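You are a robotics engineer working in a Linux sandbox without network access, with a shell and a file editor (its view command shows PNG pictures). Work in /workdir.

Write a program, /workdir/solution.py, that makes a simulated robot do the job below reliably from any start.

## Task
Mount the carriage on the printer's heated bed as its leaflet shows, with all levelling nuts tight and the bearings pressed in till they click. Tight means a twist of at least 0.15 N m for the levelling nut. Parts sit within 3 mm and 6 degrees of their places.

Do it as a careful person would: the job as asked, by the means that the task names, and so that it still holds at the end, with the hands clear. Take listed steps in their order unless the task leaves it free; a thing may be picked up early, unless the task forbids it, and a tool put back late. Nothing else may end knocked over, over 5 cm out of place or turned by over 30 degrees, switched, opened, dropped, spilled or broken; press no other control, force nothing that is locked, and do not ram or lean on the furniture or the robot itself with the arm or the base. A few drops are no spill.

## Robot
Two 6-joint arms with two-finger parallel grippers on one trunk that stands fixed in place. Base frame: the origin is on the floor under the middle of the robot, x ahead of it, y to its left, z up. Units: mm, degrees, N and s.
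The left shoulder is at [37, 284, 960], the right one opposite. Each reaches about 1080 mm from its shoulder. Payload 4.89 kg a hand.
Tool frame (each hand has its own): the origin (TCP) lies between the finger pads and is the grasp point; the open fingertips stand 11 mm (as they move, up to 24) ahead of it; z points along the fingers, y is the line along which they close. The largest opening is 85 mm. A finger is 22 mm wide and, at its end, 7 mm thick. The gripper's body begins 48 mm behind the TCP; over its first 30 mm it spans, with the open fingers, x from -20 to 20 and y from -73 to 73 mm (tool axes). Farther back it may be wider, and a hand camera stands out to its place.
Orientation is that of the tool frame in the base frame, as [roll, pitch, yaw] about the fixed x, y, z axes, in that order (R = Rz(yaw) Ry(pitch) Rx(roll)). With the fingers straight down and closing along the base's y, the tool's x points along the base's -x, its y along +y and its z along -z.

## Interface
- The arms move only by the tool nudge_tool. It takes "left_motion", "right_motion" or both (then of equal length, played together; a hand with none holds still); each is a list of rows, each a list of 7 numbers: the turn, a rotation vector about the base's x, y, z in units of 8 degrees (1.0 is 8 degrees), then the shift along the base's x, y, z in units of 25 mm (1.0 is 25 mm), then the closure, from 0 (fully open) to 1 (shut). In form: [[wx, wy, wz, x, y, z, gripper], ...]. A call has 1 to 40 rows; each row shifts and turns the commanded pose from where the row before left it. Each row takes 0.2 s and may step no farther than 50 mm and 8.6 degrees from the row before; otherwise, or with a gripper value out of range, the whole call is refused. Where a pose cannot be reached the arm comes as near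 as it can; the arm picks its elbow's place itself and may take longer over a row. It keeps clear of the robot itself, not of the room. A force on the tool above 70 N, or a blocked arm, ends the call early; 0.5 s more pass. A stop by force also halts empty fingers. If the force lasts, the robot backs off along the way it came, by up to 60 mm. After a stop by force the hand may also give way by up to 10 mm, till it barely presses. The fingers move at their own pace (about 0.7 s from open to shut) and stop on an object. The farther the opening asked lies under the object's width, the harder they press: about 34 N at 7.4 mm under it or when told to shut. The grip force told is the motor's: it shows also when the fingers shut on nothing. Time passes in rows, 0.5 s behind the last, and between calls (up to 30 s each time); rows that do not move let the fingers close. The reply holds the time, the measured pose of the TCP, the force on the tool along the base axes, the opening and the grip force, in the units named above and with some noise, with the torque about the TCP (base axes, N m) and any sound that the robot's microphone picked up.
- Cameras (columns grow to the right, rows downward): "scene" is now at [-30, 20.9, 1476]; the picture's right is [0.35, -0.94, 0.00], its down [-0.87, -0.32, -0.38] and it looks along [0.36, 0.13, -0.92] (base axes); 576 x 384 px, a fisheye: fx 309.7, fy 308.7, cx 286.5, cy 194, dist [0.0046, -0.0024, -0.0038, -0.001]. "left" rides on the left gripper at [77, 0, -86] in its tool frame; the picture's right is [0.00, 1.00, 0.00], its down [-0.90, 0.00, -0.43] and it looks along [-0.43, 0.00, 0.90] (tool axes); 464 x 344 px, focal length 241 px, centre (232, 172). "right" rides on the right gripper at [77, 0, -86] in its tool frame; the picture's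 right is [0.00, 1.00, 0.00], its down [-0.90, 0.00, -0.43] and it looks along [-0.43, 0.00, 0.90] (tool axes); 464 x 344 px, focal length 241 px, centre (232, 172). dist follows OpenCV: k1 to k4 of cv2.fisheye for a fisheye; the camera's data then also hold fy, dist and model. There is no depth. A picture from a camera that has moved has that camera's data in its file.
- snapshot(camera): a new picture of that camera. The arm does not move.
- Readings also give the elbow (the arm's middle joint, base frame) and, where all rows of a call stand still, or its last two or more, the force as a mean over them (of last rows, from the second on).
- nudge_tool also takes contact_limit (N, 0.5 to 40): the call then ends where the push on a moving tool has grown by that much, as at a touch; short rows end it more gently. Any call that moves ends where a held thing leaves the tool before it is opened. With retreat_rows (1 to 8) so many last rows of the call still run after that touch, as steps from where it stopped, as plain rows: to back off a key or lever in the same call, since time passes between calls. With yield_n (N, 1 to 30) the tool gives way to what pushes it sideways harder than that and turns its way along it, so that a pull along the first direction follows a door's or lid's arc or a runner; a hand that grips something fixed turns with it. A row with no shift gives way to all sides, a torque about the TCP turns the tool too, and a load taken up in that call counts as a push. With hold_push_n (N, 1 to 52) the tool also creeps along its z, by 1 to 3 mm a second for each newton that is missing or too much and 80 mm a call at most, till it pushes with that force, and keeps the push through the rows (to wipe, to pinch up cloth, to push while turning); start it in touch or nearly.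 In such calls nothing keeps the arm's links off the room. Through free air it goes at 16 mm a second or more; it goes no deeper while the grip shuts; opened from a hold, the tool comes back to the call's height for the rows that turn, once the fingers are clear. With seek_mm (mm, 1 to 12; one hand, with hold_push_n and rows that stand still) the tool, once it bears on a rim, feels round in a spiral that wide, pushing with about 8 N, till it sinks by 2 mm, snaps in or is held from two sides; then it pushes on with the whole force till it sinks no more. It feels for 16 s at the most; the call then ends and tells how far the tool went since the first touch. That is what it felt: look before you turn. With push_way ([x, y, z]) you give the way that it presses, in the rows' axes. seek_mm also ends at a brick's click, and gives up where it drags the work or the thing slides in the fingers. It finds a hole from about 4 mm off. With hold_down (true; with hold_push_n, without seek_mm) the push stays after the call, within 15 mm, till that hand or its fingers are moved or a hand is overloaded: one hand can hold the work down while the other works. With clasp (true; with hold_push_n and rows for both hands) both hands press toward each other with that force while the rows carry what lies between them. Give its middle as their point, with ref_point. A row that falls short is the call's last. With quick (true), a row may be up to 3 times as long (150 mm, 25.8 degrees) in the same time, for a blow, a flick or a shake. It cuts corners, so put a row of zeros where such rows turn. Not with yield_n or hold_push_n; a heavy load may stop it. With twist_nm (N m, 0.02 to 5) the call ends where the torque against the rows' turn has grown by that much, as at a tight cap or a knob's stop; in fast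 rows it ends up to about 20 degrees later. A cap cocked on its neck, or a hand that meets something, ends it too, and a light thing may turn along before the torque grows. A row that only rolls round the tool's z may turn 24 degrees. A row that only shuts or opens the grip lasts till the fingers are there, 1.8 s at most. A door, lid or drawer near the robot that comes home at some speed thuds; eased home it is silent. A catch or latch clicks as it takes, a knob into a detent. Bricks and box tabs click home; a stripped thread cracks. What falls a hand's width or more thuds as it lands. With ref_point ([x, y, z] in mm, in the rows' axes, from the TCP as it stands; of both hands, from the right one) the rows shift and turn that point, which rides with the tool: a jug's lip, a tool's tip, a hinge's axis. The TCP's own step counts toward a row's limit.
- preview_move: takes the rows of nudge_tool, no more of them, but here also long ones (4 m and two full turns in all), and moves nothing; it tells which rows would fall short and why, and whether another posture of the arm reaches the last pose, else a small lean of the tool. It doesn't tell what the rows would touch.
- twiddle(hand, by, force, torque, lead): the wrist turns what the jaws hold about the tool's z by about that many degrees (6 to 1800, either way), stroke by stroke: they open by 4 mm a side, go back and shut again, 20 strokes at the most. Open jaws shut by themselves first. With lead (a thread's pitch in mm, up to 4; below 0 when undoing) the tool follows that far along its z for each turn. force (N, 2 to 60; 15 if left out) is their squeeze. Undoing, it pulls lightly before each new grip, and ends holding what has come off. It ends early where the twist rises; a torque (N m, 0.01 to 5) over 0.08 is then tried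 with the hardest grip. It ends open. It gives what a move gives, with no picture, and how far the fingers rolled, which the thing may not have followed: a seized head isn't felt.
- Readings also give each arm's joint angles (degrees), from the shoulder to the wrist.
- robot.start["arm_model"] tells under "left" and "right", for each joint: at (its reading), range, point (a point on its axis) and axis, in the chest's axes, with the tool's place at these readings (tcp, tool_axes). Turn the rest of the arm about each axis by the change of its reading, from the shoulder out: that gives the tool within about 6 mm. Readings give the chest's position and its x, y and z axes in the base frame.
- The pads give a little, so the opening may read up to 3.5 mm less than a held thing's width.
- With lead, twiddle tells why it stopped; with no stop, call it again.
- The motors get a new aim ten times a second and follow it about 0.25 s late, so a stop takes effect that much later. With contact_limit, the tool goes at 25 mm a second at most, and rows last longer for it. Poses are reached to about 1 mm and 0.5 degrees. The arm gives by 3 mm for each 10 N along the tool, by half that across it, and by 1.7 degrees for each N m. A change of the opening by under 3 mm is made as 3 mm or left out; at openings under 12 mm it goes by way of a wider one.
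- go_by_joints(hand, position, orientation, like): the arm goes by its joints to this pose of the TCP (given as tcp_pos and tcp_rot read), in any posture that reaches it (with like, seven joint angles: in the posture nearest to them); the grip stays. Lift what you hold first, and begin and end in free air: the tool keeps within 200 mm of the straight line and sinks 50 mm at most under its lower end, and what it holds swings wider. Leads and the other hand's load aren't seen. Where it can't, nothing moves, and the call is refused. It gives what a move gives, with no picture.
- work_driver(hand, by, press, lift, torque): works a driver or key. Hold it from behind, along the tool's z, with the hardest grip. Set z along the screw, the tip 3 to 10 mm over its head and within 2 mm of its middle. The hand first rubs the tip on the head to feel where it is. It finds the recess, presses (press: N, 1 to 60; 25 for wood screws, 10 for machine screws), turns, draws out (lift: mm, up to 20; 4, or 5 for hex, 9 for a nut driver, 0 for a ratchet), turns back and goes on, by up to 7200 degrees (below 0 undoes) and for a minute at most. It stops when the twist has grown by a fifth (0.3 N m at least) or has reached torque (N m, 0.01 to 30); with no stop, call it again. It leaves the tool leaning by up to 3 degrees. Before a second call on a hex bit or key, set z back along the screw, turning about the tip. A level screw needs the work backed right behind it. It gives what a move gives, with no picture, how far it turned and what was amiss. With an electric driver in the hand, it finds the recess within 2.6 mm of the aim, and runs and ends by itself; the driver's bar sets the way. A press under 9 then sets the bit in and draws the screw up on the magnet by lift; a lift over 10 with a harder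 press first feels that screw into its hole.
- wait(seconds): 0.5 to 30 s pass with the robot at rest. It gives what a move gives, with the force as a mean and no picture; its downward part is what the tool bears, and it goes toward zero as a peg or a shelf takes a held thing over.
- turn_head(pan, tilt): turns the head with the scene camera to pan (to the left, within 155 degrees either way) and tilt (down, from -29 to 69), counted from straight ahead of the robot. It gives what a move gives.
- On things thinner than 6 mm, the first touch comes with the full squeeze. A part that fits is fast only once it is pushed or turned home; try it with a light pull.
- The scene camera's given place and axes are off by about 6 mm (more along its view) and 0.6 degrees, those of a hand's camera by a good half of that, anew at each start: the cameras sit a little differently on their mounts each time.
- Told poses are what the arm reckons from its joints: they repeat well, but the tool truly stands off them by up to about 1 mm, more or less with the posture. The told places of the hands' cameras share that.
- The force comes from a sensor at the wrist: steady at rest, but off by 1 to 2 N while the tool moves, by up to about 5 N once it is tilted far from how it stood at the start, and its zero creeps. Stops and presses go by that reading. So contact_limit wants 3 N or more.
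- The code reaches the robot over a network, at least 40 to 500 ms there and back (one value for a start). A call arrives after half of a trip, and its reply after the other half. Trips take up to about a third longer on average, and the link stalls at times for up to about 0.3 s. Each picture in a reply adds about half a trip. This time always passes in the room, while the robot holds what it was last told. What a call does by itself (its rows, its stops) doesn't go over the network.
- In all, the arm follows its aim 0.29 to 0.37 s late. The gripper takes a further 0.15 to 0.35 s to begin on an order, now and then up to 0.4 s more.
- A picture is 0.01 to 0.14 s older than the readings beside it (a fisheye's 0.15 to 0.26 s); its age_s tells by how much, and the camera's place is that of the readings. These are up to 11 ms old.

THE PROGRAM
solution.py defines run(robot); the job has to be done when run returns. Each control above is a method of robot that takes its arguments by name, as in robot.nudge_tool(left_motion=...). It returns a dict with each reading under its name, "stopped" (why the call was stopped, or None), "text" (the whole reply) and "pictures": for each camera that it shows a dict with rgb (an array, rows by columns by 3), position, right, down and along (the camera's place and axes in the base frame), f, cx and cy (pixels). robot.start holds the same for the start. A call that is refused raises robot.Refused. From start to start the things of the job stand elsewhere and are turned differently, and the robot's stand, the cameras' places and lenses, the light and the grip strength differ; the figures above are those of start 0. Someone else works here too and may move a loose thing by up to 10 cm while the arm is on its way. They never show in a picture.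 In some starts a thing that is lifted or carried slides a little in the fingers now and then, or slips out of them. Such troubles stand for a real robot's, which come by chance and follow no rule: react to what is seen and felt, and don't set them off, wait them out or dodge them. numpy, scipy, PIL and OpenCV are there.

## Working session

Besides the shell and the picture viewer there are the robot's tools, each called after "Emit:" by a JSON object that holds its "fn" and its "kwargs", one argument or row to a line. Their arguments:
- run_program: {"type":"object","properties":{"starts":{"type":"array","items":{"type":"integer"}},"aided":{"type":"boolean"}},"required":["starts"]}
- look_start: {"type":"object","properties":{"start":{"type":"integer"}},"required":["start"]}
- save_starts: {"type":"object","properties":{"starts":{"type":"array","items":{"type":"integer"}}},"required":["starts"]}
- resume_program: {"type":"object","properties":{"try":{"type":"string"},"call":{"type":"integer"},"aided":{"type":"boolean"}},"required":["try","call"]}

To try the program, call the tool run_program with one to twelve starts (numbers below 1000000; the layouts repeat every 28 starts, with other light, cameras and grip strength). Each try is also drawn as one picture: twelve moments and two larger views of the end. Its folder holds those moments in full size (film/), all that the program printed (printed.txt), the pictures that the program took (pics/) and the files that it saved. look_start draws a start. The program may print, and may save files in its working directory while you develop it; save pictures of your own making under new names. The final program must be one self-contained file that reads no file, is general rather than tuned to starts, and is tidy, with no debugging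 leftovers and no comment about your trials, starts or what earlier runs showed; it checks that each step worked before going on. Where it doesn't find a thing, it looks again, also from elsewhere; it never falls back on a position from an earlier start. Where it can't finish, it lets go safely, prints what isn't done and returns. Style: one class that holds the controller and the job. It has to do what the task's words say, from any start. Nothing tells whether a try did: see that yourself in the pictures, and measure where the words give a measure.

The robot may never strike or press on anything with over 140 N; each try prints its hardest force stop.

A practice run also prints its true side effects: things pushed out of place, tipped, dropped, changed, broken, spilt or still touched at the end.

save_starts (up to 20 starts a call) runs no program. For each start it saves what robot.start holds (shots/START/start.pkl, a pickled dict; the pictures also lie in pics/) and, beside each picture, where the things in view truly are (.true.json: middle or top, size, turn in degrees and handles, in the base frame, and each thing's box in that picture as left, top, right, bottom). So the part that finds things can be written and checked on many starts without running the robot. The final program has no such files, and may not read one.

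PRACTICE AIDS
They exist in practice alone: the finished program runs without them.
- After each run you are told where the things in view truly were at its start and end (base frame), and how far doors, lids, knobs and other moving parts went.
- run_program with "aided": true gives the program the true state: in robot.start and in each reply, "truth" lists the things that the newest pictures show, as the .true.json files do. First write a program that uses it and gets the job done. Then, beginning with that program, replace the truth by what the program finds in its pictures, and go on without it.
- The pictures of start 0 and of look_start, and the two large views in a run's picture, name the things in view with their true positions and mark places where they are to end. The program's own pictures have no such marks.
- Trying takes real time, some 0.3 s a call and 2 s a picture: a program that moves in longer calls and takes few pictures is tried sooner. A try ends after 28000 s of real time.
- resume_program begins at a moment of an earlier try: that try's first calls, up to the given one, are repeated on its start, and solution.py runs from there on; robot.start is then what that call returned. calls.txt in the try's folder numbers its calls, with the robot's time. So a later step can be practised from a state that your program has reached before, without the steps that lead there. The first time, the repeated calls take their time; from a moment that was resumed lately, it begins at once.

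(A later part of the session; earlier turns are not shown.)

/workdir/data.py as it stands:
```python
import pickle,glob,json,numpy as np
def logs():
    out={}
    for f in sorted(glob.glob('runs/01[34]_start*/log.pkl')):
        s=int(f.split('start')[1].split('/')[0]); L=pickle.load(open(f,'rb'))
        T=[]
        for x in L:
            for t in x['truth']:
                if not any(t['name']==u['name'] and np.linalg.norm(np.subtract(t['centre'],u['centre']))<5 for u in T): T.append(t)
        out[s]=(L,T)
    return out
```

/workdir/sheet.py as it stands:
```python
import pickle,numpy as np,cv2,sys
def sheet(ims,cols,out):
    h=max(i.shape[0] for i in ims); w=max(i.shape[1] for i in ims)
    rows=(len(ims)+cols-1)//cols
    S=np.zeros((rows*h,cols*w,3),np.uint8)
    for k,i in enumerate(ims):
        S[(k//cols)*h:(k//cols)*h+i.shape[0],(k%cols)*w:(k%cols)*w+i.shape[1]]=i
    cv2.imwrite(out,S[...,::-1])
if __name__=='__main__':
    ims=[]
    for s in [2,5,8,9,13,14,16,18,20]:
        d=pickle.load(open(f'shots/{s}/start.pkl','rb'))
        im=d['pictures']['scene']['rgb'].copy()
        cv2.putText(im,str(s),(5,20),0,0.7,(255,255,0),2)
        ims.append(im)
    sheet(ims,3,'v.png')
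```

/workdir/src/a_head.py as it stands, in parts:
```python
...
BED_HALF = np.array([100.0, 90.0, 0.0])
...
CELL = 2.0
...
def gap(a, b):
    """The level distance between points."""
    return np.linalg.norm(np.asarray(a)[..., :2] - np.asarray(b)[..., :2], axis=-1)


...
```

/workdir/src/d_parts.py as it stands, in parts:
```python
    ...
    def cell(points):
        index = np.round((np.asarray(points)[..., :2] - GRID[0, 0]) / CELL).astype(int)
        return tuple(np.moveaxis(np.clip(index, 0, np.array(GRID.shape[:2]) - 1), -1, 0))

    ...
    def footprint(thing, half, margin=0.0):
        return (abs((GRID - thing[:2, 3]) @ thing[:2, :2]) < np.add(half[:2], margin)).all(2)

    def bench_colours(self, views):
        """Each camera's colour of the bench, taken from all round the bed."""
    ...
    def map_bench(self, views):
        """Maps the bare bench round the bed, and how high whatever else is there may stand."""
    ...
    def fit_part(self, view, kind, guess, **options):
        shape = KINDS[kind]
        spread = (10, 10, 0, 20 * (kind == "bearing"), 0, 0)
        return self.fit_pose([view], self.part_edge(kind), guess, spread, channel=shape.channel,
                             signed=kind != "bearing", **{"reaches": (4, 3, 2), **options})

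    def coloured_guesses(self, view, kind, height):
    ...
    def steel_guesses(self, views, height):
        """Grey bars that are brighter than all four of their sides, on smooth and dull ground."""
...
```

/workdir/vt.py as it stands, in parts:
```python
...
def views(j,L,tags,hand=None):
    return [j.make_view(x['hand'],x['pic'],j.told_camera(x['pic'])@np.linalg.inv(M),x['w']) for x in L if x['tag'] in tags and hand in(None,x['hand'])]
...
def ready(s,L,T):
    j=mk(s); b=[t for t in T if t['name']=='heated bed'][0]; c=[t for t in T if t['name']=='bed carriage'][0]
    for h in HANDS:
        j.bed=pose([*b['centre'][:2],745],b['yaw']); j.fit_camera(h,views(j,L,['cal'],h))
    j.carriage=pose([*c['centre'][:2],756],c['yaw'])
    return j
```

```bash
cd /workdir && cat runs/018_start*/printed.txt
```

```text
l 0.6 [1. 0.] [0.3 0.1] [ 0.3 -0.1] [-0.3  0.3] [-0.1  0.2] [-0.6 -0.4] [-0.9 -0.3] [-0.9 -0.3] [-180.0, 0.0, -180.0]
l 1.0 [-0.3  0.5] [0.1 0.4] [-0.3 -0.2] [ 0.5 -0.4] [-0.8 -0.1] [ 0.6 -0.1] [ 0.5 -0. ] [ 0.5 -0. ] [-180.0, 0.0, -180.0]
l 0.6 [ 0.3 -0. ] [0.5 0.1] [0.2 0.1] [ 0.4 -0. ] [-0.7  0.2] [0.3 0.2] [0.4 0.1] [0.4 0.1] [-180.0, 0.0, -180.0]
l 1.0 [-0.4  0.9] [ 0.4 -0.2] [-0.4  0.3] [0.  0.1] [ 0.  -0.1] [0.2 0.1] [0.2 0.3] [0.3 0.3] [-180.0, 0.0, -180.0]
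l 0.6 [-0.6 -0.2] [-0.3  0.9] [ 0.1 -0.3] [ 0.1 -0.4] [0.4 0.1] [0.5 0.2] [0.4 0.1] [ 0.4 -0. ] [-180.0, 0.0, -180.0]
l 1.0 [ 0.2 -0.2] [ 0.1 -0. ] [ 0.4 -0.3] [-0.9  0.2] [ 0.9 -0.5] [0.2 0.7] [0.1 0.9] [0.1 0.9] [-180.0, 0.0, -180.0]
l 0.6 [ 0.1 -0.4] [-0.  -0.2] [0.2 0.3] [-0.   0.1] [-0.2  0.2] [-0.   0.2] [-0.   0.3] [-0.1  0.3] [-180.0, 0.0, -180.0]
l 1.0 [0.3 0.2] [ 0.1 -0.1] [0.2 0.2] [-0.2  0.2] [ 0.1 -0.7] [-0.1 -0.2] [-0.  -0.1] [-0.1  0. ] [-180.0, 0.0, -180.0]
r 0.6 [-0.3 -0.9] [0.3 0.2] [0.4 0.1] [0.2 0.2] [-0.1  0.4] [-0.4 -0.8] [-0.3 -0.6] [-0.3 -0.6] [-180.0, 0.0, -180.0]
r 1.0 [ 0.3 -0.4] [-0.6  0.1] [ 0.3 -0.3] [-0.7  0.2] [ 0.4 -0.1] [ 0.3 -0.2] [ 0.3 -0.2] [ 0.3 -0.2] [-180.0, 0.0, -180.0]
r 0.6 [-0.3  0.2] [ 0.2 -0.2] [ 0.2 -0. ] [0.3 0.2] [ 0.  -0.8] [-0.2  0.5] [-0.5  0.4] [-0.5  0.4] [180.0, 0.3, -180.0]
r 1.0 [0.5 0.4] [-0.5 -0.4] [-0.2  0.1] [-0.2  0.1] [ 0.3 -0.1] [0.1 0. ] [ 0.4 -0.2] [ 0.4 -0.2] [180.0, 0.3, -180.0]
r 0.6 [-0.6 -0.5] [-0.2  0. ] [ 0.8 -0.2] [ 0.4 -0.3] [-0.1 -0.2] [0.4 0.7] [0.4 0.3] [0.4 0.4] [180.0, 0.3, -180.0]
r 1.0 [-0.3  0.6] [-0.2 -0.6] [0.4 0.6] [-0.2 -0.6] [0.  0.4] [-0.1 -0.1] [-0.1 -0.3] [-0.1 -0.3] [-180.0, 0.3, -180.0]
r 0.6 [ 0.6 -0.6] [ 0.9 -0.7] [0.1 0.8] [-0.3  0.3] [ 0.2 -0. ] [0.3 0.1] [-0.1  0.2] [-0.2  0.2] [-180.0, 0.3, -180.0]
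r 1.0 [-0.1 -0.5] [0.3 0.2] [-0.5  0.5] [ 0.1 -0.9] [ 0.3 -0.2] [-0.4  0.1] [-0.3  0.1] [-0.2  0.1] [-180.0, 0.3, -180.0]
l 0.6 [-0.   0.3] [-0.   0.3] [-0.  -0.5] [ 0.2 -0.5] [-0.   0.3] [-0.1  0.4] [-0.1  0.1] [-0.2  0.1] [-180.0, 0.0, -180.0]
l 1.0 [ 0.4 -0.4] [-0.1  0.5] [-0.8  0.2] [ 0.6 -0.2] [-0.5  0.2] [-0.5 -0. ] [-0.2  0.4] [-0.2  0.4] [-180.0, 0.0, -180.0]
l 0.6 [0.5 1.1] [-0.1 -0. ] [-0.1  0.1] [-0.2 -0. ] [-0.   0.2] [-0.   0.1] [-0.2  0.3] [-0.2  0.3] [-180.0, 0.0, -180.0]
l 1.0 [-0.8  0.5] [ 0.3 -0.3] [0.  0.7] [-0.2 -0.3] [0.4 0.2] [-0.3 -0.1] [-0.1 -0.1] [-0.1 -0.1] [-180.0, 0.0, -180.0]
l 0.6 [-0.2 -0.1] [0.1 0.3] [-0.1  0.2] [-0.1 -0. ] [-0.1  0.1] [-0.1 -0.2] [-0.2 -0. ] [-0.2 -0. ] [-180.0, 0.0, -180.0]
l 1.0 [-0.  -0.8] [0.7 0.6] [-0.1 -0.8] [0.1 0.8] [ 0.4 -0.3] [-0.8  0.2] [-0.8  0.2] [-0.8  0.2] [-180.0, 0.0, -180.0]
l 0.6 [-0.5  0.1] [0.8 0.2] [-0.2  0.2] [ 0.8 -0.5] [0.5 0.5] [-0.1 -0.5] [-0.  -0.5] [-0.1 -0.5] [-180.0, 0.0, -180.0]
l 1.0 [0.3 0.3] [-0.3 -0.1] [-0.3  0. ] [0.3 0.2] [0.3 0.2] [ 1.  -0.4] [ 0.6 -0.6] [ 0.6 -0.6] [-180.0, 0.0, -180.0]
r 0.6 [ 0.6 -0.8] [ 0.4 -0. ] [0.1 0.1] [0.2 0.2] [0.1 0.1] [ 0.3 -0. ] [0.1 0.3] [0.1 0.3] [-180.0, 0.0, 180.0]
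r 1.0 [1.2 0.2] [-0.6 -0.2] [ 0.2 -0.1] [0.3 0. ] [-0.3 -0.3] [-0.5 -0.3] [-0.4 -0.2] [-0.4 -0.2] [-180.0, 0.0, 180.0]
r 0.6 [ 0. -0.] [ 0.  -0.1] [0.  0.1] [-0.2 -0. ] [ 0.1 -0. ] [0.1 0.1] [0.  0.1] [0.  0.1] [-180.0, 0.0, 180.0]
r 1.0 [0.5 0.7] [-0.4 -0.7] [0.1 0.1] [0.  0.1] [0.1 0.2] [-1.  -0.1] [-0.2  0. ] [-0.3  0. ] [-179.9, 0.0, 180.0]
r 0.6 [-1.   0.2] [ 0.9 -0.2] [0.4 0.8] [-0.2 -0.6] [0.1 0.4] [0.2 0.4] [0.  0.3] [0.  0.3] [180.0, 0.3, -179.9]
r 1.0 [-0.2 -0.2] [-0.1 -0.3] [-0.3 -0.1] [-0.4 -0.3] [0.6 0. ] [-0.4  0.6] [-0.6  0.5] [-0.6  0.5] [180.0, 0.3, -179.9]
r 0.6 [-0.   0.1] [-0.   0.1] [0.2 0.2] [-0.1  0.2] [-0.   0.4] [ 0.3 -0.5] [ 0.1 -0.5] [ 0.1 -0.5] [180.0, 0.3, -179.9]
r 1.0 [-0.1 -0.2] [ 0.2 -0.2] [0.1 0. ] [ 0.1 -0.3] [ 0.3 -0.1] [-1.   0.1] [-0.8  0.1] [-0.7  0.1] [180.0, 0.3, -179.9]
```

```bash
cd /workdir
cat > t7.py <<'E'
from vt import *
D=logs()
N={'silicone spacer':'spacer','levelling nut':'nut'}
for s,(L,T) in list(D.items()):
    j=ready(s,L,T); t0=time.time()
    vs=views(j,L,['A','B','cal'])
    j.bench_colour=j.bench_colours(vs); j.map_bench(vs)
    off=cv2.distanceTransform((~j.bench).astype(np.uint8),cv2.DIST_L2,3)*CELL
    tr=[t for t in T if t['name']=='linear bearing']
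    cov=j.footprint(j.bed,BED_HALF,5)|j.footprint(j.carriage,(91,76),0)
    R=[]
    for p,sc,gl,ro,co in j.steel_guesses(vs,748.):
        c=p[:3,3]; d,i=min((gap(c,t['centre']),i) for i,t in enumerate(tr))
        a,b=j.cell(c)
        if d<10 or (off[a,b]<90 and not cov[a,b] and gl>0): R.append(dict(t=d<10,r=min(sc,.25)+2*min(gl,.1)+.3*ro,x=np.array([sc,gl,ro,co,off[a,b]])))
    line=''
    for n,k in N.items():
        for t in T:
            if t['name']==n: line+=' %d'%sum(j.fit_part(v,k,g)[2]>.75*36 for v in vs for g in j.coloured_guesses(v,k,749.) if gap(g[:3,3],t['centre'])<10)
    F=sorted([r for r in R if not r['t']],key=lambda r:-r['r'])
    print(s,line,'T',np.array([r['r'] for r in R if r['t']]),'F',np.array([r['r'] for r in F[:3]]),F[0]['x'] if F else '')
E
python t7.py
```

```text
41  4 3 6 6 5 5 4 6 T [0.71 0.69 0.74 0.6 ] F [0.46 0.44 0.28] [ 0.2   0.02  0.73  0.3  14.77]
42  7 1 6 3 4 0 4 3 T [0.65 0.59 0.74 0.62] F [0.28 0.22 0.21] [ 0.15  0.02  0.28  0.37 86.16]
44  6 6 7 5 4 6 4 3 T [0.63 0.64 0.73 0.74] F [0.32 0.3  0.29] [ 0.32  0.01  0.14  0.36 84.04]
48  6 4 2 6 2 4 6 3 T [0.56 0.73 0.51 0.53] F [0.45 0.45 0.28] [ 0.17  0.07  0.49  0.37 45.84]
28  7 3 6 2 6 4 5 4 T [0.63 0.73 0.7  0.69] F [0.49 0.47 0.46] [ 0.13  0.11  0.53  0.4  18.34]
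29  6 4 7 5 7 3 6 3 T [0.67 0.73 0.65 0.73] F [0.35 0.31 0.31] [ 0.14  0.03  0.48  0.41 51.57]
33  6 5 3 4 5 3 5 6 T [0.6  0.7  0.59 0.56] F [0.25 0.22 0.11] [ 0.17  0.03  0.06  0.39 86.81]
36  2 2 2 1 4 4 2 3 T [0.7  0.67 0.74] F [0.65 0.38 0.34] [ 0.21  0.21  0.81  0.31 11.21]
37  6 6 5 5 6 5 2 5 T [0.71 0.62 0.6  0.75] F [0.31 0.07] [ 0.26  0.02  0.06  0.41 74.49]
46  3 2 4 5 4 6 5 2 T [0.65 0.63 0.67 0.68] F [0.32 0.3  0.21] [ 0.43  0.03  0.05  0.35 72.58]
47  6 3 2 6 6 5 5 4 T [0.73 0.7  0.74 0.67] F [0.5  0.47 0.45] [ 0.22  0.12  0.29  0.49 49.66]
50  6 7 6 6 5 3 2 6 T [0.67 0.63 0.73 0.72] F [0.24] [ 0.1   0.07  0.   -0.38 47.75]
51  4 3 6 7 4 3 5 4 T [0.67 0.71 0.74 0.73] F [0.39 0.38 0.36] [ 0.18  0.08  0.12  0.27 68.07]
53  4 2 5 3 4 3 3 5 T [0.71 0.6  0.65 0.6 ] F [0.55 0.5  0.38] [ 0.14  0.16  0.71  0.03 63.68]
54  3 4 3 7 6 3 2 5 T [0.57 0.64 0.54 0.73] F [0.47 0.42 0.29] [ 0.29  0.16  0.07  0.38 68.76]
55  3 7 5 6 4 5 2 2 T [0.65 0.74 0.57 0.72] F [0.41 0.33 0.33] [ 0.22  0.07  0.19  0.42 79.97]
```

```bash
cd /workdir && ls && cat src/a_head.py src/c_vision.py
```

```text
data.py
geo.py
lib.py
pics
prog.py
reach.py
res.pkl
runs
sh.py
sheet.py
shots
solution.py
src
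start0
summ.py
t1.py
t2.py
t3.py
t4.py
t5.py
t6.py
t7.py
t8.py
v.png
v1.png
v2.png
v3.png
vt.py
"""Mounts the carriage on a printer's heated bed: spacers, carriage, levelling nuts, bearings."""
from itertools import product
from types import SimpleNamespace

import cv2
import numpy as np
from scipy.spatial.transform import Rotation

# Lengths are in mm, angles in degrees, poses are 4 x 4 matrices in the base frame.
HANDS = ("left", "right")
SIDE = {"left": 1, "right": -1}
UP = np.array([0.0, 0.0, 1.0])
DOWN = np.diag([-1.0, 1.0, -1.0, 1.0])
BENCH_HEIGHT = 740.0

# The bed's origin is the middle of its top face, the carriage's the middle of its plate's top face.
CORNERS = np.array([(1, 1, 0), (-1, 1, 0), (-1, -1, 0), (1, -1, 0)], float)
BED_HALF = np.array([100.0, 90.0, 0.0])
BED_THICKNESS = 5.0
BED_RIM = 1.6
SCREWS = CORNERS * (80, 65, 0)
SCREW_HEIGHT = 34.0
CLIPS = CORNERS * (27, 32, 0)
PLATE_ON_REST = 16.0
PLATE_ON_BED = 22.0
PLATE_BOXES = (((69, -76), (91, 76)), ((-91, -76), (-69, 76)), ((-69, -44), (69, 44)))

# A small part's origin is the middle of the cylinder that it shows; `middle` is its height at rest.
KINDS = {
    "spacer": SimpleNamespace(radius=8.0, length=18.0, middle=9.0, width=16.0, channel="red"),
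    "nut": SimpleNamespace(radius=16.6, length=10.0, middle=9.0, width=34.0, channel="blue"),
    "bearing": SimpleNamespace(radius=7.5, length=24.0, middle=7.5, width=24.0, channel="grey"),
}

# The map of the bench: a grid in the base frame.
CELL = 2.0
GRID = np.stack(np.meshgrid(np.arange(150, 1300, CELL), np.arange(-700, 700, CELL), indexing="ij"), -1)


def pose(position=(0, 0, 0), yaw=0.0, lean=(0, 0)):
    """A pose turned by yaw about the vertical and then leant by a level rotation vector."""
    matrix = np.eye(4)
    turn = Rotation.from_rotvec([*lean, 0], degrees=True) * Rotation.from_euler("z", yaw, degrees=True)
    matrix[:3, :3] = turn.as_matrix()
    matrix[:3, 3] = position
    return matrix


def split(matrix):
    """The position, yaw and lean from which pose() makes this matrix."""
    axis = np.cross(UP, matrix[:3, 2])
    lean = axis / max(np.linalg.norm(axis), 1e-9) * np.degrees(np.arccos(np.clip(matrix[2, 2], -1, 1)))
    level = pose(lean=-lean[:2]) @ matrix
    return matrix[:3, 3].copy(), np.degrees(np.arctan2(level[1, 0], level[0, 0])), lean[:2]


def carry(matrix, points):
    return np.asarray(points, float) @ matrix[:3, :3].T + matrix[:3, 3]


def wrap(angle, period=360.0):
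    return (angle + period / 2) % period - period / 2


def gap(a, b):
    """The level distance between points."""
    return np.linalg.norm(np.asarray(a)[..., :2] - np.asarray(b)[..., :2], axis=-1)


def box(low, high):
    return np.array(list(product(*zip(low, high))), float)


def polygon_edge(corners, step=5.0):
    """Samples of a level polygon's edge as pairs of points, with the brighter side on their left."""
    samples = []
    for a, b in zip(corners, np.roll(corners, -1, 0)):
        length = np.linalg.norm(b - a)
        way = (b - a) / length
        samples += [(a + t * way, a + (t + 0.1) * way) for t in np.linspace(3, length - 3, int(length / step))]
    return np.array(samples, float)


def circle_edge(centre, radius, count=16):
    angles = np.linspace(0, 2 * np.pi, count, endpoint=False)[:, None] + [0, 0.01]
    return centre + radius * np.stack([np.cos(angles), np.sin(angles), 0 * angles], -1)


def cylinder_edge(centre, axis, radius, length, eye, arc=12, side=6):
    """Samples of a cylinder's silhouette as seen from the eye, with the cylinder on their left."""
    along = (eye - centre) @ axis
    axis = axis if along >= 0 else -axis
    near = eye - centre - abs(along) * axis
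    distance = max(np.linalg.norm(near), 1e-6)
    near /= distance
    limb = np.arccos(min(radius / distance, 1.0))
    far_cap = abs(along) > length / 2
    ticks = (np.arange(arc) + 0.5)[:, None] / arc + [0, 0.002]
    steps = (np.arange(side) + 0.5)[:, None] / side + [0, 0.002]
    pieces = [(limb * (2 * ticks - 1), 0 * ticks - 0.5), (0 * steps + limb, steps - 0.5),
              (limb + ticks * (2 * np.pi - 2 * limb if far_cap else -2 * limb), 0 * ticks + 0.5),
              (0 * steps - limb, 0.5 - steps)]
    angle, height = (np.concatenate(column)[..., None] for column in zip(*pieces))
    return centre + radius * (np.cos(angle) * near + np.sin(angle) * np.cross(axis, near)) + length * height * axis


def flat(points):
    return np.array([(x, y, 0) for x, y in points], float)


BED_EDGE = polygon_edge((CORNERS * BED_HALF)[::-1])
HALF_PLATE = [(69, -44), (69, -76), (91, -76), (91, 76), (69, 76), (69, 44)]
PLATE_EDGE = np.concatenate(
    [polygon_edge(np.concatenate([flat(HALF_PLATE), -flat(HALF_PLATE)]))]
    + [polygon_edge(sign * flat([(15, -20), (15, 20), (69, 20), (69, -20)])) for sign in (1, -1)]
    + [circle_edge(screw, 3.0, 10)[:, ::-1] for screw in SCREWS])


def fingertip(opening):
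    """How far the fingertips stand ahead of the TCP."""
    return np.sqrt(57.15 ** 2 - (opening / 2 - 5.4) ** 2) - 32.5


    # ------------------------------------------------------------------ pictures

    def make_view(self, hand, picture, tool, opening):
        """A picture with its colour channels, the tool's pose and a mask of what the fingers hide."""
        rgb = cv2.GaussianBlur(picture["rgb"].astype(np.float32), (0, 0), 0.6)
        red, green, blue = cv2.split(rgb)
        view = SimpleNamespace(
            hand=hand, rgb=rgb, grey=rgb.mean(2), red=red - green, blue=blue - red, f=picture["f"],
            centre=np.array([picture["cx"], picture["cy"]]), clear=np.ones(rgb.shape[:2], np.uint8), tool=tool)
        half, tip = opening / 2, fingertip(opening)
        for sign in (1, -1):
            for low, high in (((-13, half - 2, -25), (13, half + 10, tip + 2)),
                              ((-15, half + 4, -60), (15, half + 20, tip - 24)),
                              ((-20, half - 6, -60), (18, half + 36, tip - 46))):
                self.hide(view, carry(view.tool, box(low, high) * (1, sign, 1)))
        self.hide(view, carry(view.tool, box((-22, -60, -70), (20, 60, -50))))
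        return view

    @staticmethod
    def told_camera(picture):
        camera = pose(picture["position"])
        axes = np.array([picture["right"], picture["down"], picture["along"]], float).T
        camera[:3, :3] = Rotation.from_matrix(axes).as_matrix()
        return camera

    def camera(self, view):
        return view.tool @ self.mount[view.hand]

    def project(self, view, points):
        local = carry(np.linalg.inv(self.camera(view)), points)
        return view.centre + view.f * local[..., :2] / np.maximum(local[..., 2:], 1.0)

    def cast(self, view, pixel, height):
        """Where the ray through a pixel meets a level plane."""
        camera = self.camera(view)
        ray = camera[:3, :3] @ [*((pixel - view.centre) / view.f), 1.0]
        return camera[:3, 3] + ray * (height - camera[2, 3]) / min(ray[2], -0.05)

    def hide(self, view, points):
        hull = cv2.convexHull(np.round(self.project(view, points)).astype(np.int32))
        cv2.fillConvexPoly(view.clear, hull, 0)

    @staticmethod
    def sample(image, pixels, outside=0.0):
        grid = pixels.astype(np.float32).reshape(len(pixels), -1, 2)
        values = cv2.remap(image, grid, None, cv2.INTER_LINEAR, borderValue=(outside,) * 3)
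        return values.reshape(pixels.shape[:-1] + image.shape[2:])

    def from_above(self, views, feature, height):
        """A feature of the pictures laid onto the map, and where the map is seen at all."""
        points = np.dstack([GRID, np.full(GRID.shape[:2], height)])
        total, weights = 0.0, 0.0
        for view in views:
            pixels = self.project(view, points)
            distance = np.linalg.norm(points - self.camera(view)[:3, 3], axis=2)
            weight = self.sample(view.clear, pixels) * (300 / distance) ** 4 * (distance < 900)
            total = total + weight * self.sample(feature(view).astype(np.float32), pixels)
            weights = weights + weight
        return (total / np.maximum(weights, 1e-9)).astype(np.float32), weights > 0

    # ------------------------------------------------------------------ fitting outlines to edges

    def find_edges(self, view, samples, channel, reach, signed, masked):
        """For each sample of an outline: its normal in the picture, the edge's place on it, its weight."""
        pixels = self.project(view, samples)
        way = pixels[:, 1] - pixels[:, 0]
        normal = way[:, ::-1] * (1, -1) / np.maximum(np.linalg.norm(way, axis=1, keepdims=True), 1e-9)
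        offsets = np.arange(-reach - 1, reach + 1.1, 0.5)
        line = pixels[:, :1] + offsets[:, None] * normal[:, None]
        clear = view.clear if masked else np.ones_like(view.clear)
        seen = self.sample(clear, line[:, [0, len(offsets) // 2, -1]]).all(1)
        profile = self.sample(getattr(view, channel), line)
        slope = profile[:, 2:] - profile[:, :-2]
        slope = slope if signed else abs(slope)
        best = 1 + np.argmax(slope[:, 1:-1] * (1 - 0.4 * (offsets[2:-2] / reach) ** 2), 1)
        before, peak, after = (slope[np.arange(len(best)), best + k] for k in (-1, 0, 1))
        shift = offsets[best + 1] + np.clip(0.25 * (after - before) / np.maximum(2 * peak - before - after, 1e-6), -0.5, 0.5)
        weight = seen * np.clip((peak - 3) / 6, 0, 1)
        return normal, (normal * pixels[:, 0]).sum(1) + shift, weight, seen

    def fit(self, views, outline, spread, channel="grey", reaches=(8, 4, 2, 2), signed=True, masked=True):
        """Finds the numbers, near zero by `spread`, at which outline(numbers, view) lies on edges.

        Returns them with the share of the visible samples that lie on an edge and the count of those.
        """
        spread = np.array(spread, float)
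        numbers = np.zeros(len(spread))
        for reach in reaches:
            found = [self.find_edges(view, outline(numbers, view), channel, reach, signed, masked) for view in views]
            normal, place, weight, seen = (np.concatenate(column) for column in zip(*found))

            def miss(values):
                pixels = [self.project(view, outline(values, view)[:, 0]) for view in views]
                return (normal * np.concatenate(pixels)).sum(1) - place

            residual = miss(numbers)
            slopes = np.stack([(miss(numbers + step) - residual) / 0.01 for step in 0.01 * np.eye(len(spread))], 1)
            change = np.zeros(len(spread))
            for scale in np.geomspace(reach, reach / 4, 6):
                trust = weight / (1 + ((residual + slopes @ change) / scale) ** 2) ** 2
                change = -np.linalg.solve((slopes.T * trust) @ slopes + np.diag(spread ** -2),
                                          (slopes.T * trust) @ residual + numbers / spread ** 2)
            numbers = numbers + change
        hits = ((abs(residual + slopes @ change) < 1.0) * weight).sum()
        return numbers, hits / max(seen.sum(), 1), hits

    def fit_pose(self, views, edge, guess, spread, **options):
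        """Fits a thing's pose; `spread` is for x, y, z, yaw and the two leans, with 0 for what is known."""
        position, yaw, lean = split(guess)
        free = np.flatnonzero(spread)

        def moved(numbers):
            change = np.zeros(6)
            change[free] = numbers
            return pose(position + change[:3], yaw + change[3], lean + change[4:])

        numbers, share, hits = self.fit(views, lambda numbers, view: edge(moved(numbers), view),
                                        np.array(spread)[free], **options)
        return moved(numbers), share, hits

    def bed_edge(self, bed, view, rim=BED_RIM):
        eye = self.camera(view)[:3, 3]
        screws = [cylinder_edge(middle, UP, 2.1, 28.0, eye, arc=0, side=6) for middle in carry(bed, SCREWS + 16 * UP)]
        return np.concatenate([carry(bed, BED_EDGE * (1 - rim / (BED_HALF + UP))), *screws])

    @staticmethod
    def plate_edge(carriage, view):
        return carry(carriage, PLATE_EDGE)

    def part_edge(self, kind):
        shape = KINDS[kind]
        axis = 1 if kind == "bearing" else 2
        return lambda part, view: cylinder_edge(part[:3, 3], part[:3, axis], shape.radius, shape.length,
                                                self.camera(view)[:3, 3])

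    # ------------------------------------------------------------------ finding the bed and the carriage

    @staticmethod
    def match(layers, size):
        """The best places of a symmetric pattern on the map; layers are pairs of a map and a stencil."""
        local = np.stack(np.mgrid[-size:size + 1:2 * CELL, -size:size + 1:2 * CELL], -1)
        maps = [cv2.GaussianBlur(layer, (0, 0), 1.0)[::2, ::2] for layer, _ in layers]
        found = []
        for yaw in range(0, 180, 4):
            x, y = abs(local @ pose(yaw=yaw)[:2, :2]).transpose(2, 0, 1)
            score = sum(cv2.filter2D(layer, -1, stencil(x, y).astype(np.float32), borderType=cv2.BORDER_CONSTANT)
                        for layer, (_, stencil) in zip(maps, layers))
            i, j = np.unravel_index(score.argmax(), score.shape)
            found.append((score[i, j], GRID[2 * i, 2 * j], yaw))
        best = []
        for _, place, yaw in sorted(found, key=lambda entry: -entry[0]):
            if all(gap(place, other) > 30 or abs(wrap(yaw - turn, 180)) > 20 for other, turn in best):
                best.append((place, yaw))
        return best[:4]

    @staticmethod
    def contrast(inside, outside):
        return inside / inside.sum() - (outside & ~inside) / (outside & ~inside).sum()

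    @staticmethod
    def shade(view):
        """Brightness against the picture's usual one, with coloured things left out."""
        plain = view.rgb.max(2) < 1.5 * view.rgb.min(2) + 5
        usual = np.median(view.grey[plain & (view.clear > 0)])
        return np.clip(np.log((view.grey + 1) / usual), -0.6, 0.6) * plain

    def search_bed(self, views):
        height = self.table + BED_THICKNESS
        shade, _ = self.from_above(views, self.shade, height)
        places = self.match([(-shade, lambda x, y: self.contrast((x < 100) & (y < 90), (x < 120) & (y < 110)))], 164)
        fits = [self.fit_pose([view], self.bed_edge, pose([*place, height], yaw), (20, 20, 10, 5, 0, 0))
                for place, yaw in places for view in views]
        fits = [found for found in fits if found[1] > 0.65 and found[2] > 70]
        return max(fits, key=lambda found: found[1] * found[2])[0] if fits else None

    def search_carriage(self, views, height):
        def green(view):
            return view.rgb[..., 1] > 1.25 * view.rgb[..., [0, 2]].max(2) + 4

        def plate(x, y):
            inside = (x < 91) & (y < 76) & ((x > 69) | ((y < 44) & ((y > 20) | (x < 15))))
            return self.contrast(inside, (x < 103) & (y < 88))

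        def clips(x, y):
            return 2 * self.contrast((x > 12) & (x < 42) & (y > 20) & (y < 44) | (x < 14) & (y < 7), (x < 70) & (y < 70))

        layers = [(self.from_above(views, self.shade, height)[0], plate), (self.from_above(views, green, height + 4)[0], clips)]
        fits = [self.fit_pose([view], self.plate_edge, pose([*place, height], yaw), (20, 20, 5, 5, 2, 2))
                for place, yaw in self.match(layers, 140) for view in views]
        fits = [found for found in fits if found[1] > 0.55 and found[2] > 90]
        return max(fits, key=lambda found: found[1] * found[2])[0] if fits else None

    def fit_camera(self, hand, views):
        """Corrects a camera's place on its hand from views of the bed at different turns of the wrist."""
        position, yaw, _ = split(self.bed)

        def outline(numbers, view):
            correction = pose(numbers[:3])
            correction[:3, :3] = Rotation.from_rotvec(numbers[3:6], degrees=True).as_matrix()
            self.mount[hand] = self.told_mount[hand] @ correction
            self.bed = pose(position + [*numbers[6:8], 0], yaw + numbers[8])
            return self.bed_edge(self.bed, view, BED_RIM + numbers[9])

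        numbers, share, _ = self.fit(views, outline, (4, 4, 4, 0.5, 0.5, 0.5, 20, 20, 5, 0.3), reaches=(12, 8, 4, 2, 2))
        outline(numbers, views[0])
        self.numbers = numbers
        return share
```

```bash
cd /workdir && cat src/d_parts.py vt.py data.py && cat lib.py
```

```text
    # ------------------------------------------------------------------ the map of the bench

    @staticmethod
    def disc(radius):
        size = 2 * int(round(radius / CELL)) + 1
        return cv2.getStructuringElement(cv2.MORPH_ELLIPSE, (size, size))

    @staticmethod
    def cell(points):
        index = np.round((np.asarray(points)[..., :2] - GRID[0, 0]) / CELL).astype(int)
        return tuple(np.moveaxis(np.clip(index, 0, np.array(GRID.shape[:2]) - 1), -1, 0))

    @staticmethod
    def footprint(thing, half, margin=0.0):
        return (abs((GRID - thing[:2, 3]) @ thing[:2, :2]) < np.add(half[:2], margin)).all(2)

    def bench_colours(self, views):
        """Each camera's colour of the bench, taken from all round the bed."""
        ring = carry(self.bed, polygon_edge(CORNERS * (BED_HALF + 22))[:, :1] - BED_THICKNESS * UP)
        colours = {hand: [] for hand in HANDS}
        for view in views:
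            pixels = self.project(view, ring)
            colours[view.hand].append(self.sample(view.rgb, pixels)[self.sample(view.clear, pixels) > 0])
        return {hand: np.median(np.concatenate(seen), 0) for hand, seen in colours.items() if seen}

    def tint(self, view):
        """How far each pixel's colour is from the bench's, and the logarithm of its brightness against it."""
        ratio = np.log((cv2.GaussianBlur(view.rgb, (0, 0), 1.0) + 4) / (self.bench_colour[view.hand] + 4))
        return (ratio.max(2) - ratio.min(2)).astype(np.float32), ratio.mean(2).astype(np.float32)

    def bare(self, view):
        """The pixels that show bare bench: smooth, and of its colour."""
        tint, light = self.tint(view)
        slope = np.hypot(*np.gradient(cv2.GaussianBlur(light, (0, 0), 1.0)))
        return (tint < 0.14) & (light > -0.6) & (light < 0.45) & (slope < 0.035)

    def map_bench(self, views):
        """Maps the bare bench round the bed, and how high whatever else is there may stand."""
        bare, seen = self.from_above(views, self.bare, self.table)
        floor, _ = self.from_above(views, lambda view: self.coloured(view, "spacer"), self.table)
        known = self.footprint(self.bed, BED_HALF, 14)
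        _, labels = cv2.connectedComponents(cv2.erode((known | (bare > 0.6)).astype(np.uint8), self.disc(6)))
        self.bench = cv2.dilate((labels == labels[self.cell(self.bed[:3, 3])]).astype(np.uint8), self.disc(6)) > 0
        self.off_bench = cv2.morphologyEx((floor > 0.5).astype(np.uint8), cv2.MORPH_OPEN, self.disc(20)) > 0
        self.dbg = bare, seen

    # ------------------------------------------------------------------ finding the small parts

    @staticmethod
    def coloured(view, kind):
        red, green, blue = cv2.split(view.rgb)
        if kind == "spacer":
            return (red > 1.55 * green + 5) & (red > 1.8 * blue)
        return (blue > 1.55 * red + 5) & (blue > 1.2 * green)

    def fit_part(self, view, kind, guess, **options):
        shape = KINDS[kind]
        spread = (10, 10, 0, 20 * (kind == "bearing"), 0, 0)
        return self.fit_pose([view], self.part_edge(kind), guess, spread, channel=shape.channel,
                             signed=kind != "bearing", **{"reaches": (4, 3, 2), **options})

    def coloured_guesses(self, view, kind, height):
        shape = KINDS[kind]
        mask = (self.coloured(view, kind) & (view.clear > 0)).astype(np.uint8)
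        _, _, stats, centres = cv2.connectedComponentsWithStats(cv2.morphologyEx(mask, cv2.MORPH_CLOSE, np.ones((3, 3))))
        for area, centre in zip(stats[1:, cv2.CC_STAT_AREA], centres[1:]):
            guess = pose(self.cast(view, centre, height))
            outline = self.project(view, self.part_edge(kind)(guess, view)[:, 0]).astype(np.float32)
            if 0.45 < area / max(cv2.contourArea(outline), 1.0) < 1.6:
                yield guess

    def steel_guesses(self, views, height):
        """Grey bars that are brighter than all four of their sides, on smooth and dull ground."""
        def shine(view):
            return np.clip(np.log((view.rgb + 4) / (self.bench_colour[view.hand] + 4)).min(2), -0.7, 0.5)

        def mean(image, stencil):
            return cv2.filter2D(image, -1, stencil.astype(np.float32) / stencil.sum())

        light, seen = self.from_above(views, shine, height)
        local = np.stack(np.mgrid[-32:33:CELL, -32:33:CELL], -1)
        yaws = np.arange(0, 180, 12)
        scores = []
        for yaw in yaws:
            x, y = (local @ pose(yaw=yaw)[:2, :2]).transpose(2, 0, 1)
            sides = [(abs(x - 10.5 * sign) < 2.2) & (abs(y) < 10) for sign in (1, -1)]
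            sides += [(abs(y - 15 * sign) < 2.2) & (abs(x) < 6) for sign in (1, -1)]
            sides = np.array([mean(light, side) for side in sides])
            scores.append(mean(light, (abs(x) < 6.2) & (abs(y) < 11.2)) - sides.max(0))
        score = np.max(scores, 0) * cv2.erode(seen.astype(np.uint8), self.disc(16))
        radius = np.linalg.norm(local, axis=2)
        ring = (radius > 20) & (radius < 31)
        glare = mean(light, radius < 6) - cv2.dilate(mean(light, radius < 4), ((radius > 19) & (radius < 25)).astype(np.uint8))
        rough = mean(self.from_above(views, self.bare, self.table)[0], ring)
        core = mean(light, radius < 6)
        peaks = (score > 0.05) & (score == cv2.dilate(score, self.disc(16)))
        return [(pose([*GRID[i, j], height], yaws[np.argmax([layer[i, j] for layer in scores])]), score[i, j], glare[i,j], rough[i,j], core[i,j])
                for i, j in np.argwhere(peaks)]
import sys,time,pickle
from data import logs
src=open('src/a_head.py').read()+'class Job:\n'+open('src/c_vision.py').read()
import os
if os.path.exists('src/d_parts.py'): src+=open('src/d_parts.py').read()
exec(src)
np.set_printoptions(precision=2,suppress=True,linewidth=170)
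M=pose((76.8,0,-85.9)); M[:3,:3]=Rotation.from_euler('xyz',[-25.5,0,90],degrees=True).as_matrix()
def mk(s):
    j=Job.__new__(Job); j.told_mount={h:M for h in HANDS}
    j.mount=dict(j.told_mount); j.table=740.
    return j
def views(j,L,tags,hand=None):
    return [j.make_view(x['hand'],x['pic'],j.told_camera(x['pic'])@np.linalg.inv(M),x['w']) for x in L if x['tag'] in tags and hand in(None,x['hand'])]
def draw(j,v,edges=(),sc=2):
    im=v.rgb.copy(); im[v.clear==0]*=np.array([1,1,2],np.float32); im[v.clear==0,2]+=30
    im=cv2.resize(np.clip(im,0,255).astype(np.uint8),None,fx=sc,fy=sc,interpolation=cv2.INTER_CUBIC)
    for e in edges:
        for u in j.project(v,e[:,0]):
            cv2.circle(im,tuple(int(a) for a in np.clip((u+.5)*sc-.5,-1e4,1e4).round()),1,(255,255,0),-1)
    return im

def ready(s,L,T):
    j=mk(s); b=[t for t in T if t['name']=='heated bed'][0]; c=[t for t in T if t['name']=='bed carriage'][0]
    for h in HANDS:
        j.bed=pose([*b['centre'][:2],745],b['yaw']); j.fit_camera(h,views(j,L,['cal'],h))
    j.carriage=pose([*c['centre'][:2],756],c['yaw'])
    return j
import pickle,glob,json,numpy as np
def logs():
    out={}
    for f in sorted(glob.glob('runs/01[34]_start*/log.pkl')):
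        s=int(f.split('start')[1].split('/')[0]); L=pickle.load(open(f,'rb'))
        T=[]
        for x in L:
            for t in x['truth']:
                if not any(t['name']==u['name'] and np.linalg.norm(np.subtract(t['centre'],u['centre']))<5 for u in T): T.append(t)
        out[s]=(L,T)
    return out
import numpy as np, json
from scipy.spatial.transform import Rotation as Rot
DOWN=np.diag([-1.,1.,-1.])
def Rz(a): return Rot.from_euler('z',a,degrees=True).as_matrix()
def Ry(a): return Rot.from_euler('y',a,degrees=True).as_matrix()
def Rx(a): return Rot.from_euler('x',a,degrees=True).as_matrix()
class C:
    def __init__(s,robot):
        s.r=robot; s.last=robot.start; s.grip={h:1-s.last[h+'_grip_width']/85 for h in('left','right')}
        s.grip={h:float(np.clip(g,0,1)) for h,g in s.grip.items()}
        s.cmd={h:s.pose(h) for h in s.grip}; s.T=s.last.get('truth',[])
    def pose(s,h):
        return np.array(s.last[h+'_tcp_pos'],float),Rot.from_euler('xyz',s.last[h+'_tcp_rot'],degrees=True).as_matrix()
    def pr(s,tag,h):
        l=s.last; t=l['text'].split('head pan')[-1].split('\n',1)
        print(tag,l['time'],l[h+'_tcp_pos'],l[h+'_tcp_rot'],'F',l[h+'_force'],'T',l[h+'_wrist_torque'],'w',l[h+'_grip_width'],l[h+'_finger_force'],'|',t[1][:330] if len(t)>1 else '', [x for x in l['text'].split('\n') if 'sound' in x or 'heard' in x])
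    def move(s,h,p=None,R=None,step=40,w=None,turn=8,fix=True,**k):
        p0,R0=s.cmd[h]
        p=p0 if p is None else np.array(p,float); R=R0 if R is None else R
        v=Rot.from_matrix(R@R0.T).as_rotvec(degrees=True); d=p-p0
        n=max(1,int(np.ceil(max(np.linalg.norm(d)/step,np.linalg.norm(v)/turn))))
        if w is not None: s.grip[h]=1-w/85
        rows=[list(v/n/8)+list(d/n/25)+[s.grip[h]] for _ in range(n)]
        s.cmd[h]=(p,R)
        for i in range(0,len(rows),40):
            s.last=s.r.nudge_tool(**{h+'_motion':rows[i:i+40]},**k)
            if s.last['stopped']:
                q=s.pose(h)[0]; t=(q-p0)@d/max(d@d,1e-9)
                s.cmd[h]=s.pose(h); return s.last
        q,Q=s.pose(h)
        if not k and np.linalg.norm(q-p)>1.5 and fix:
            s.cmd[h]=(q,R); return s.move(h,p,R,fix=False)
        return s.last
    def z(s,h,z,**k):
        p=s.cmd[h][0].copy(); p[2]=z; return s.move(h,p,**k)
    def snap(s,h):
        r=s.r.snapshot(camera=h); s.T=r.get('truth',s.T); return r['pictures'][h]
    def get(s,name): return [x for x in s.T if x['name']==name]
    def show(s,name): print(name,[(x['centre'],x['yaw'],x['tilt']) for x in s.get(name)])
```

```bash
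cd /workdir; cat prog.py; cat sh.py; ls runs | head -80
```

```text
def run(robot):
    np.set_printoptions(precision=1,suppress=True)
    c=C(robot); rng=np.random.default_rng(1)
    for h,sg in(('left',1),('right',-1)):
        g=c.grip[h]
        def step(d,n,still=1):
            c.last=robot.nudge_tool(**{h+'_motion':[[0,0,0,*(np.array(d)/n/25),g]]*n+[[0]*6+[g]]*still})
        for k in range(8):
            goal=np.array([rng.uniform(650,880),sg*rng.uniform(60,250),1100.])
            c.cmd[h]=(c.pose(h)[0],c.cmd[h][1]); c.move(h,goal+[20,5,0],fix=False)
            out=[]
            gain=1.0 if k%2 else 0.6
            for i in range(6):
                e=goal-c.pose(h)[0]; e[2]=-4
                if i: e[:2]*=gain
                step(e,2 if i else 3)
                out.append((c.pose(h)[0]-goal)[:2])
            step([0,0,-10],4); out.append((c.pose(h)[0]-goal)[:2])
            c.last=robot.wait(seconds=.5); out.append((c.pose(h)[0]-goal)[:2])
            print(h[0],gain,*out,c.last[h+'_tcp_rot'])
        c.move(h,[380,sg*400,1100])
import sys,cv2,numpy as np
from sheet import sheet
# usage: sh.py cols scale files...
cols=int(sys.argv[1]); sc=float(sys.argv[2])
ims=[]
for f in sys.argv[3:]:
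    im=cv2.imread(f)[...,::-1]
    im=cv2.resize(im,None,fx=sc,fy=sc,interpolation=cv2.INTER_CUBIC if sc>1 else cv2.INTER_AREA)
    cv2.putText(im,f.split('/')[-1][:-4],(3,14),0,0.5,(255,255,0),1)
    ims.append(im)
sheet(ims,cols,'v.png')
002_start1
004_start8
005_start8
006_start8
007_start8
008_start8
009_start8
010_start8
011_start8
012_start8
013_start41
013_start42
013_start44
013_start48
014_start28
014_start29
014_start33
014_start36
014_start37
014_start46
014_start47
014_start50
014_start51
014_start53
014_start54
014_start55
015_start8
016_start28
017_start44
018_start28
018_start44
```

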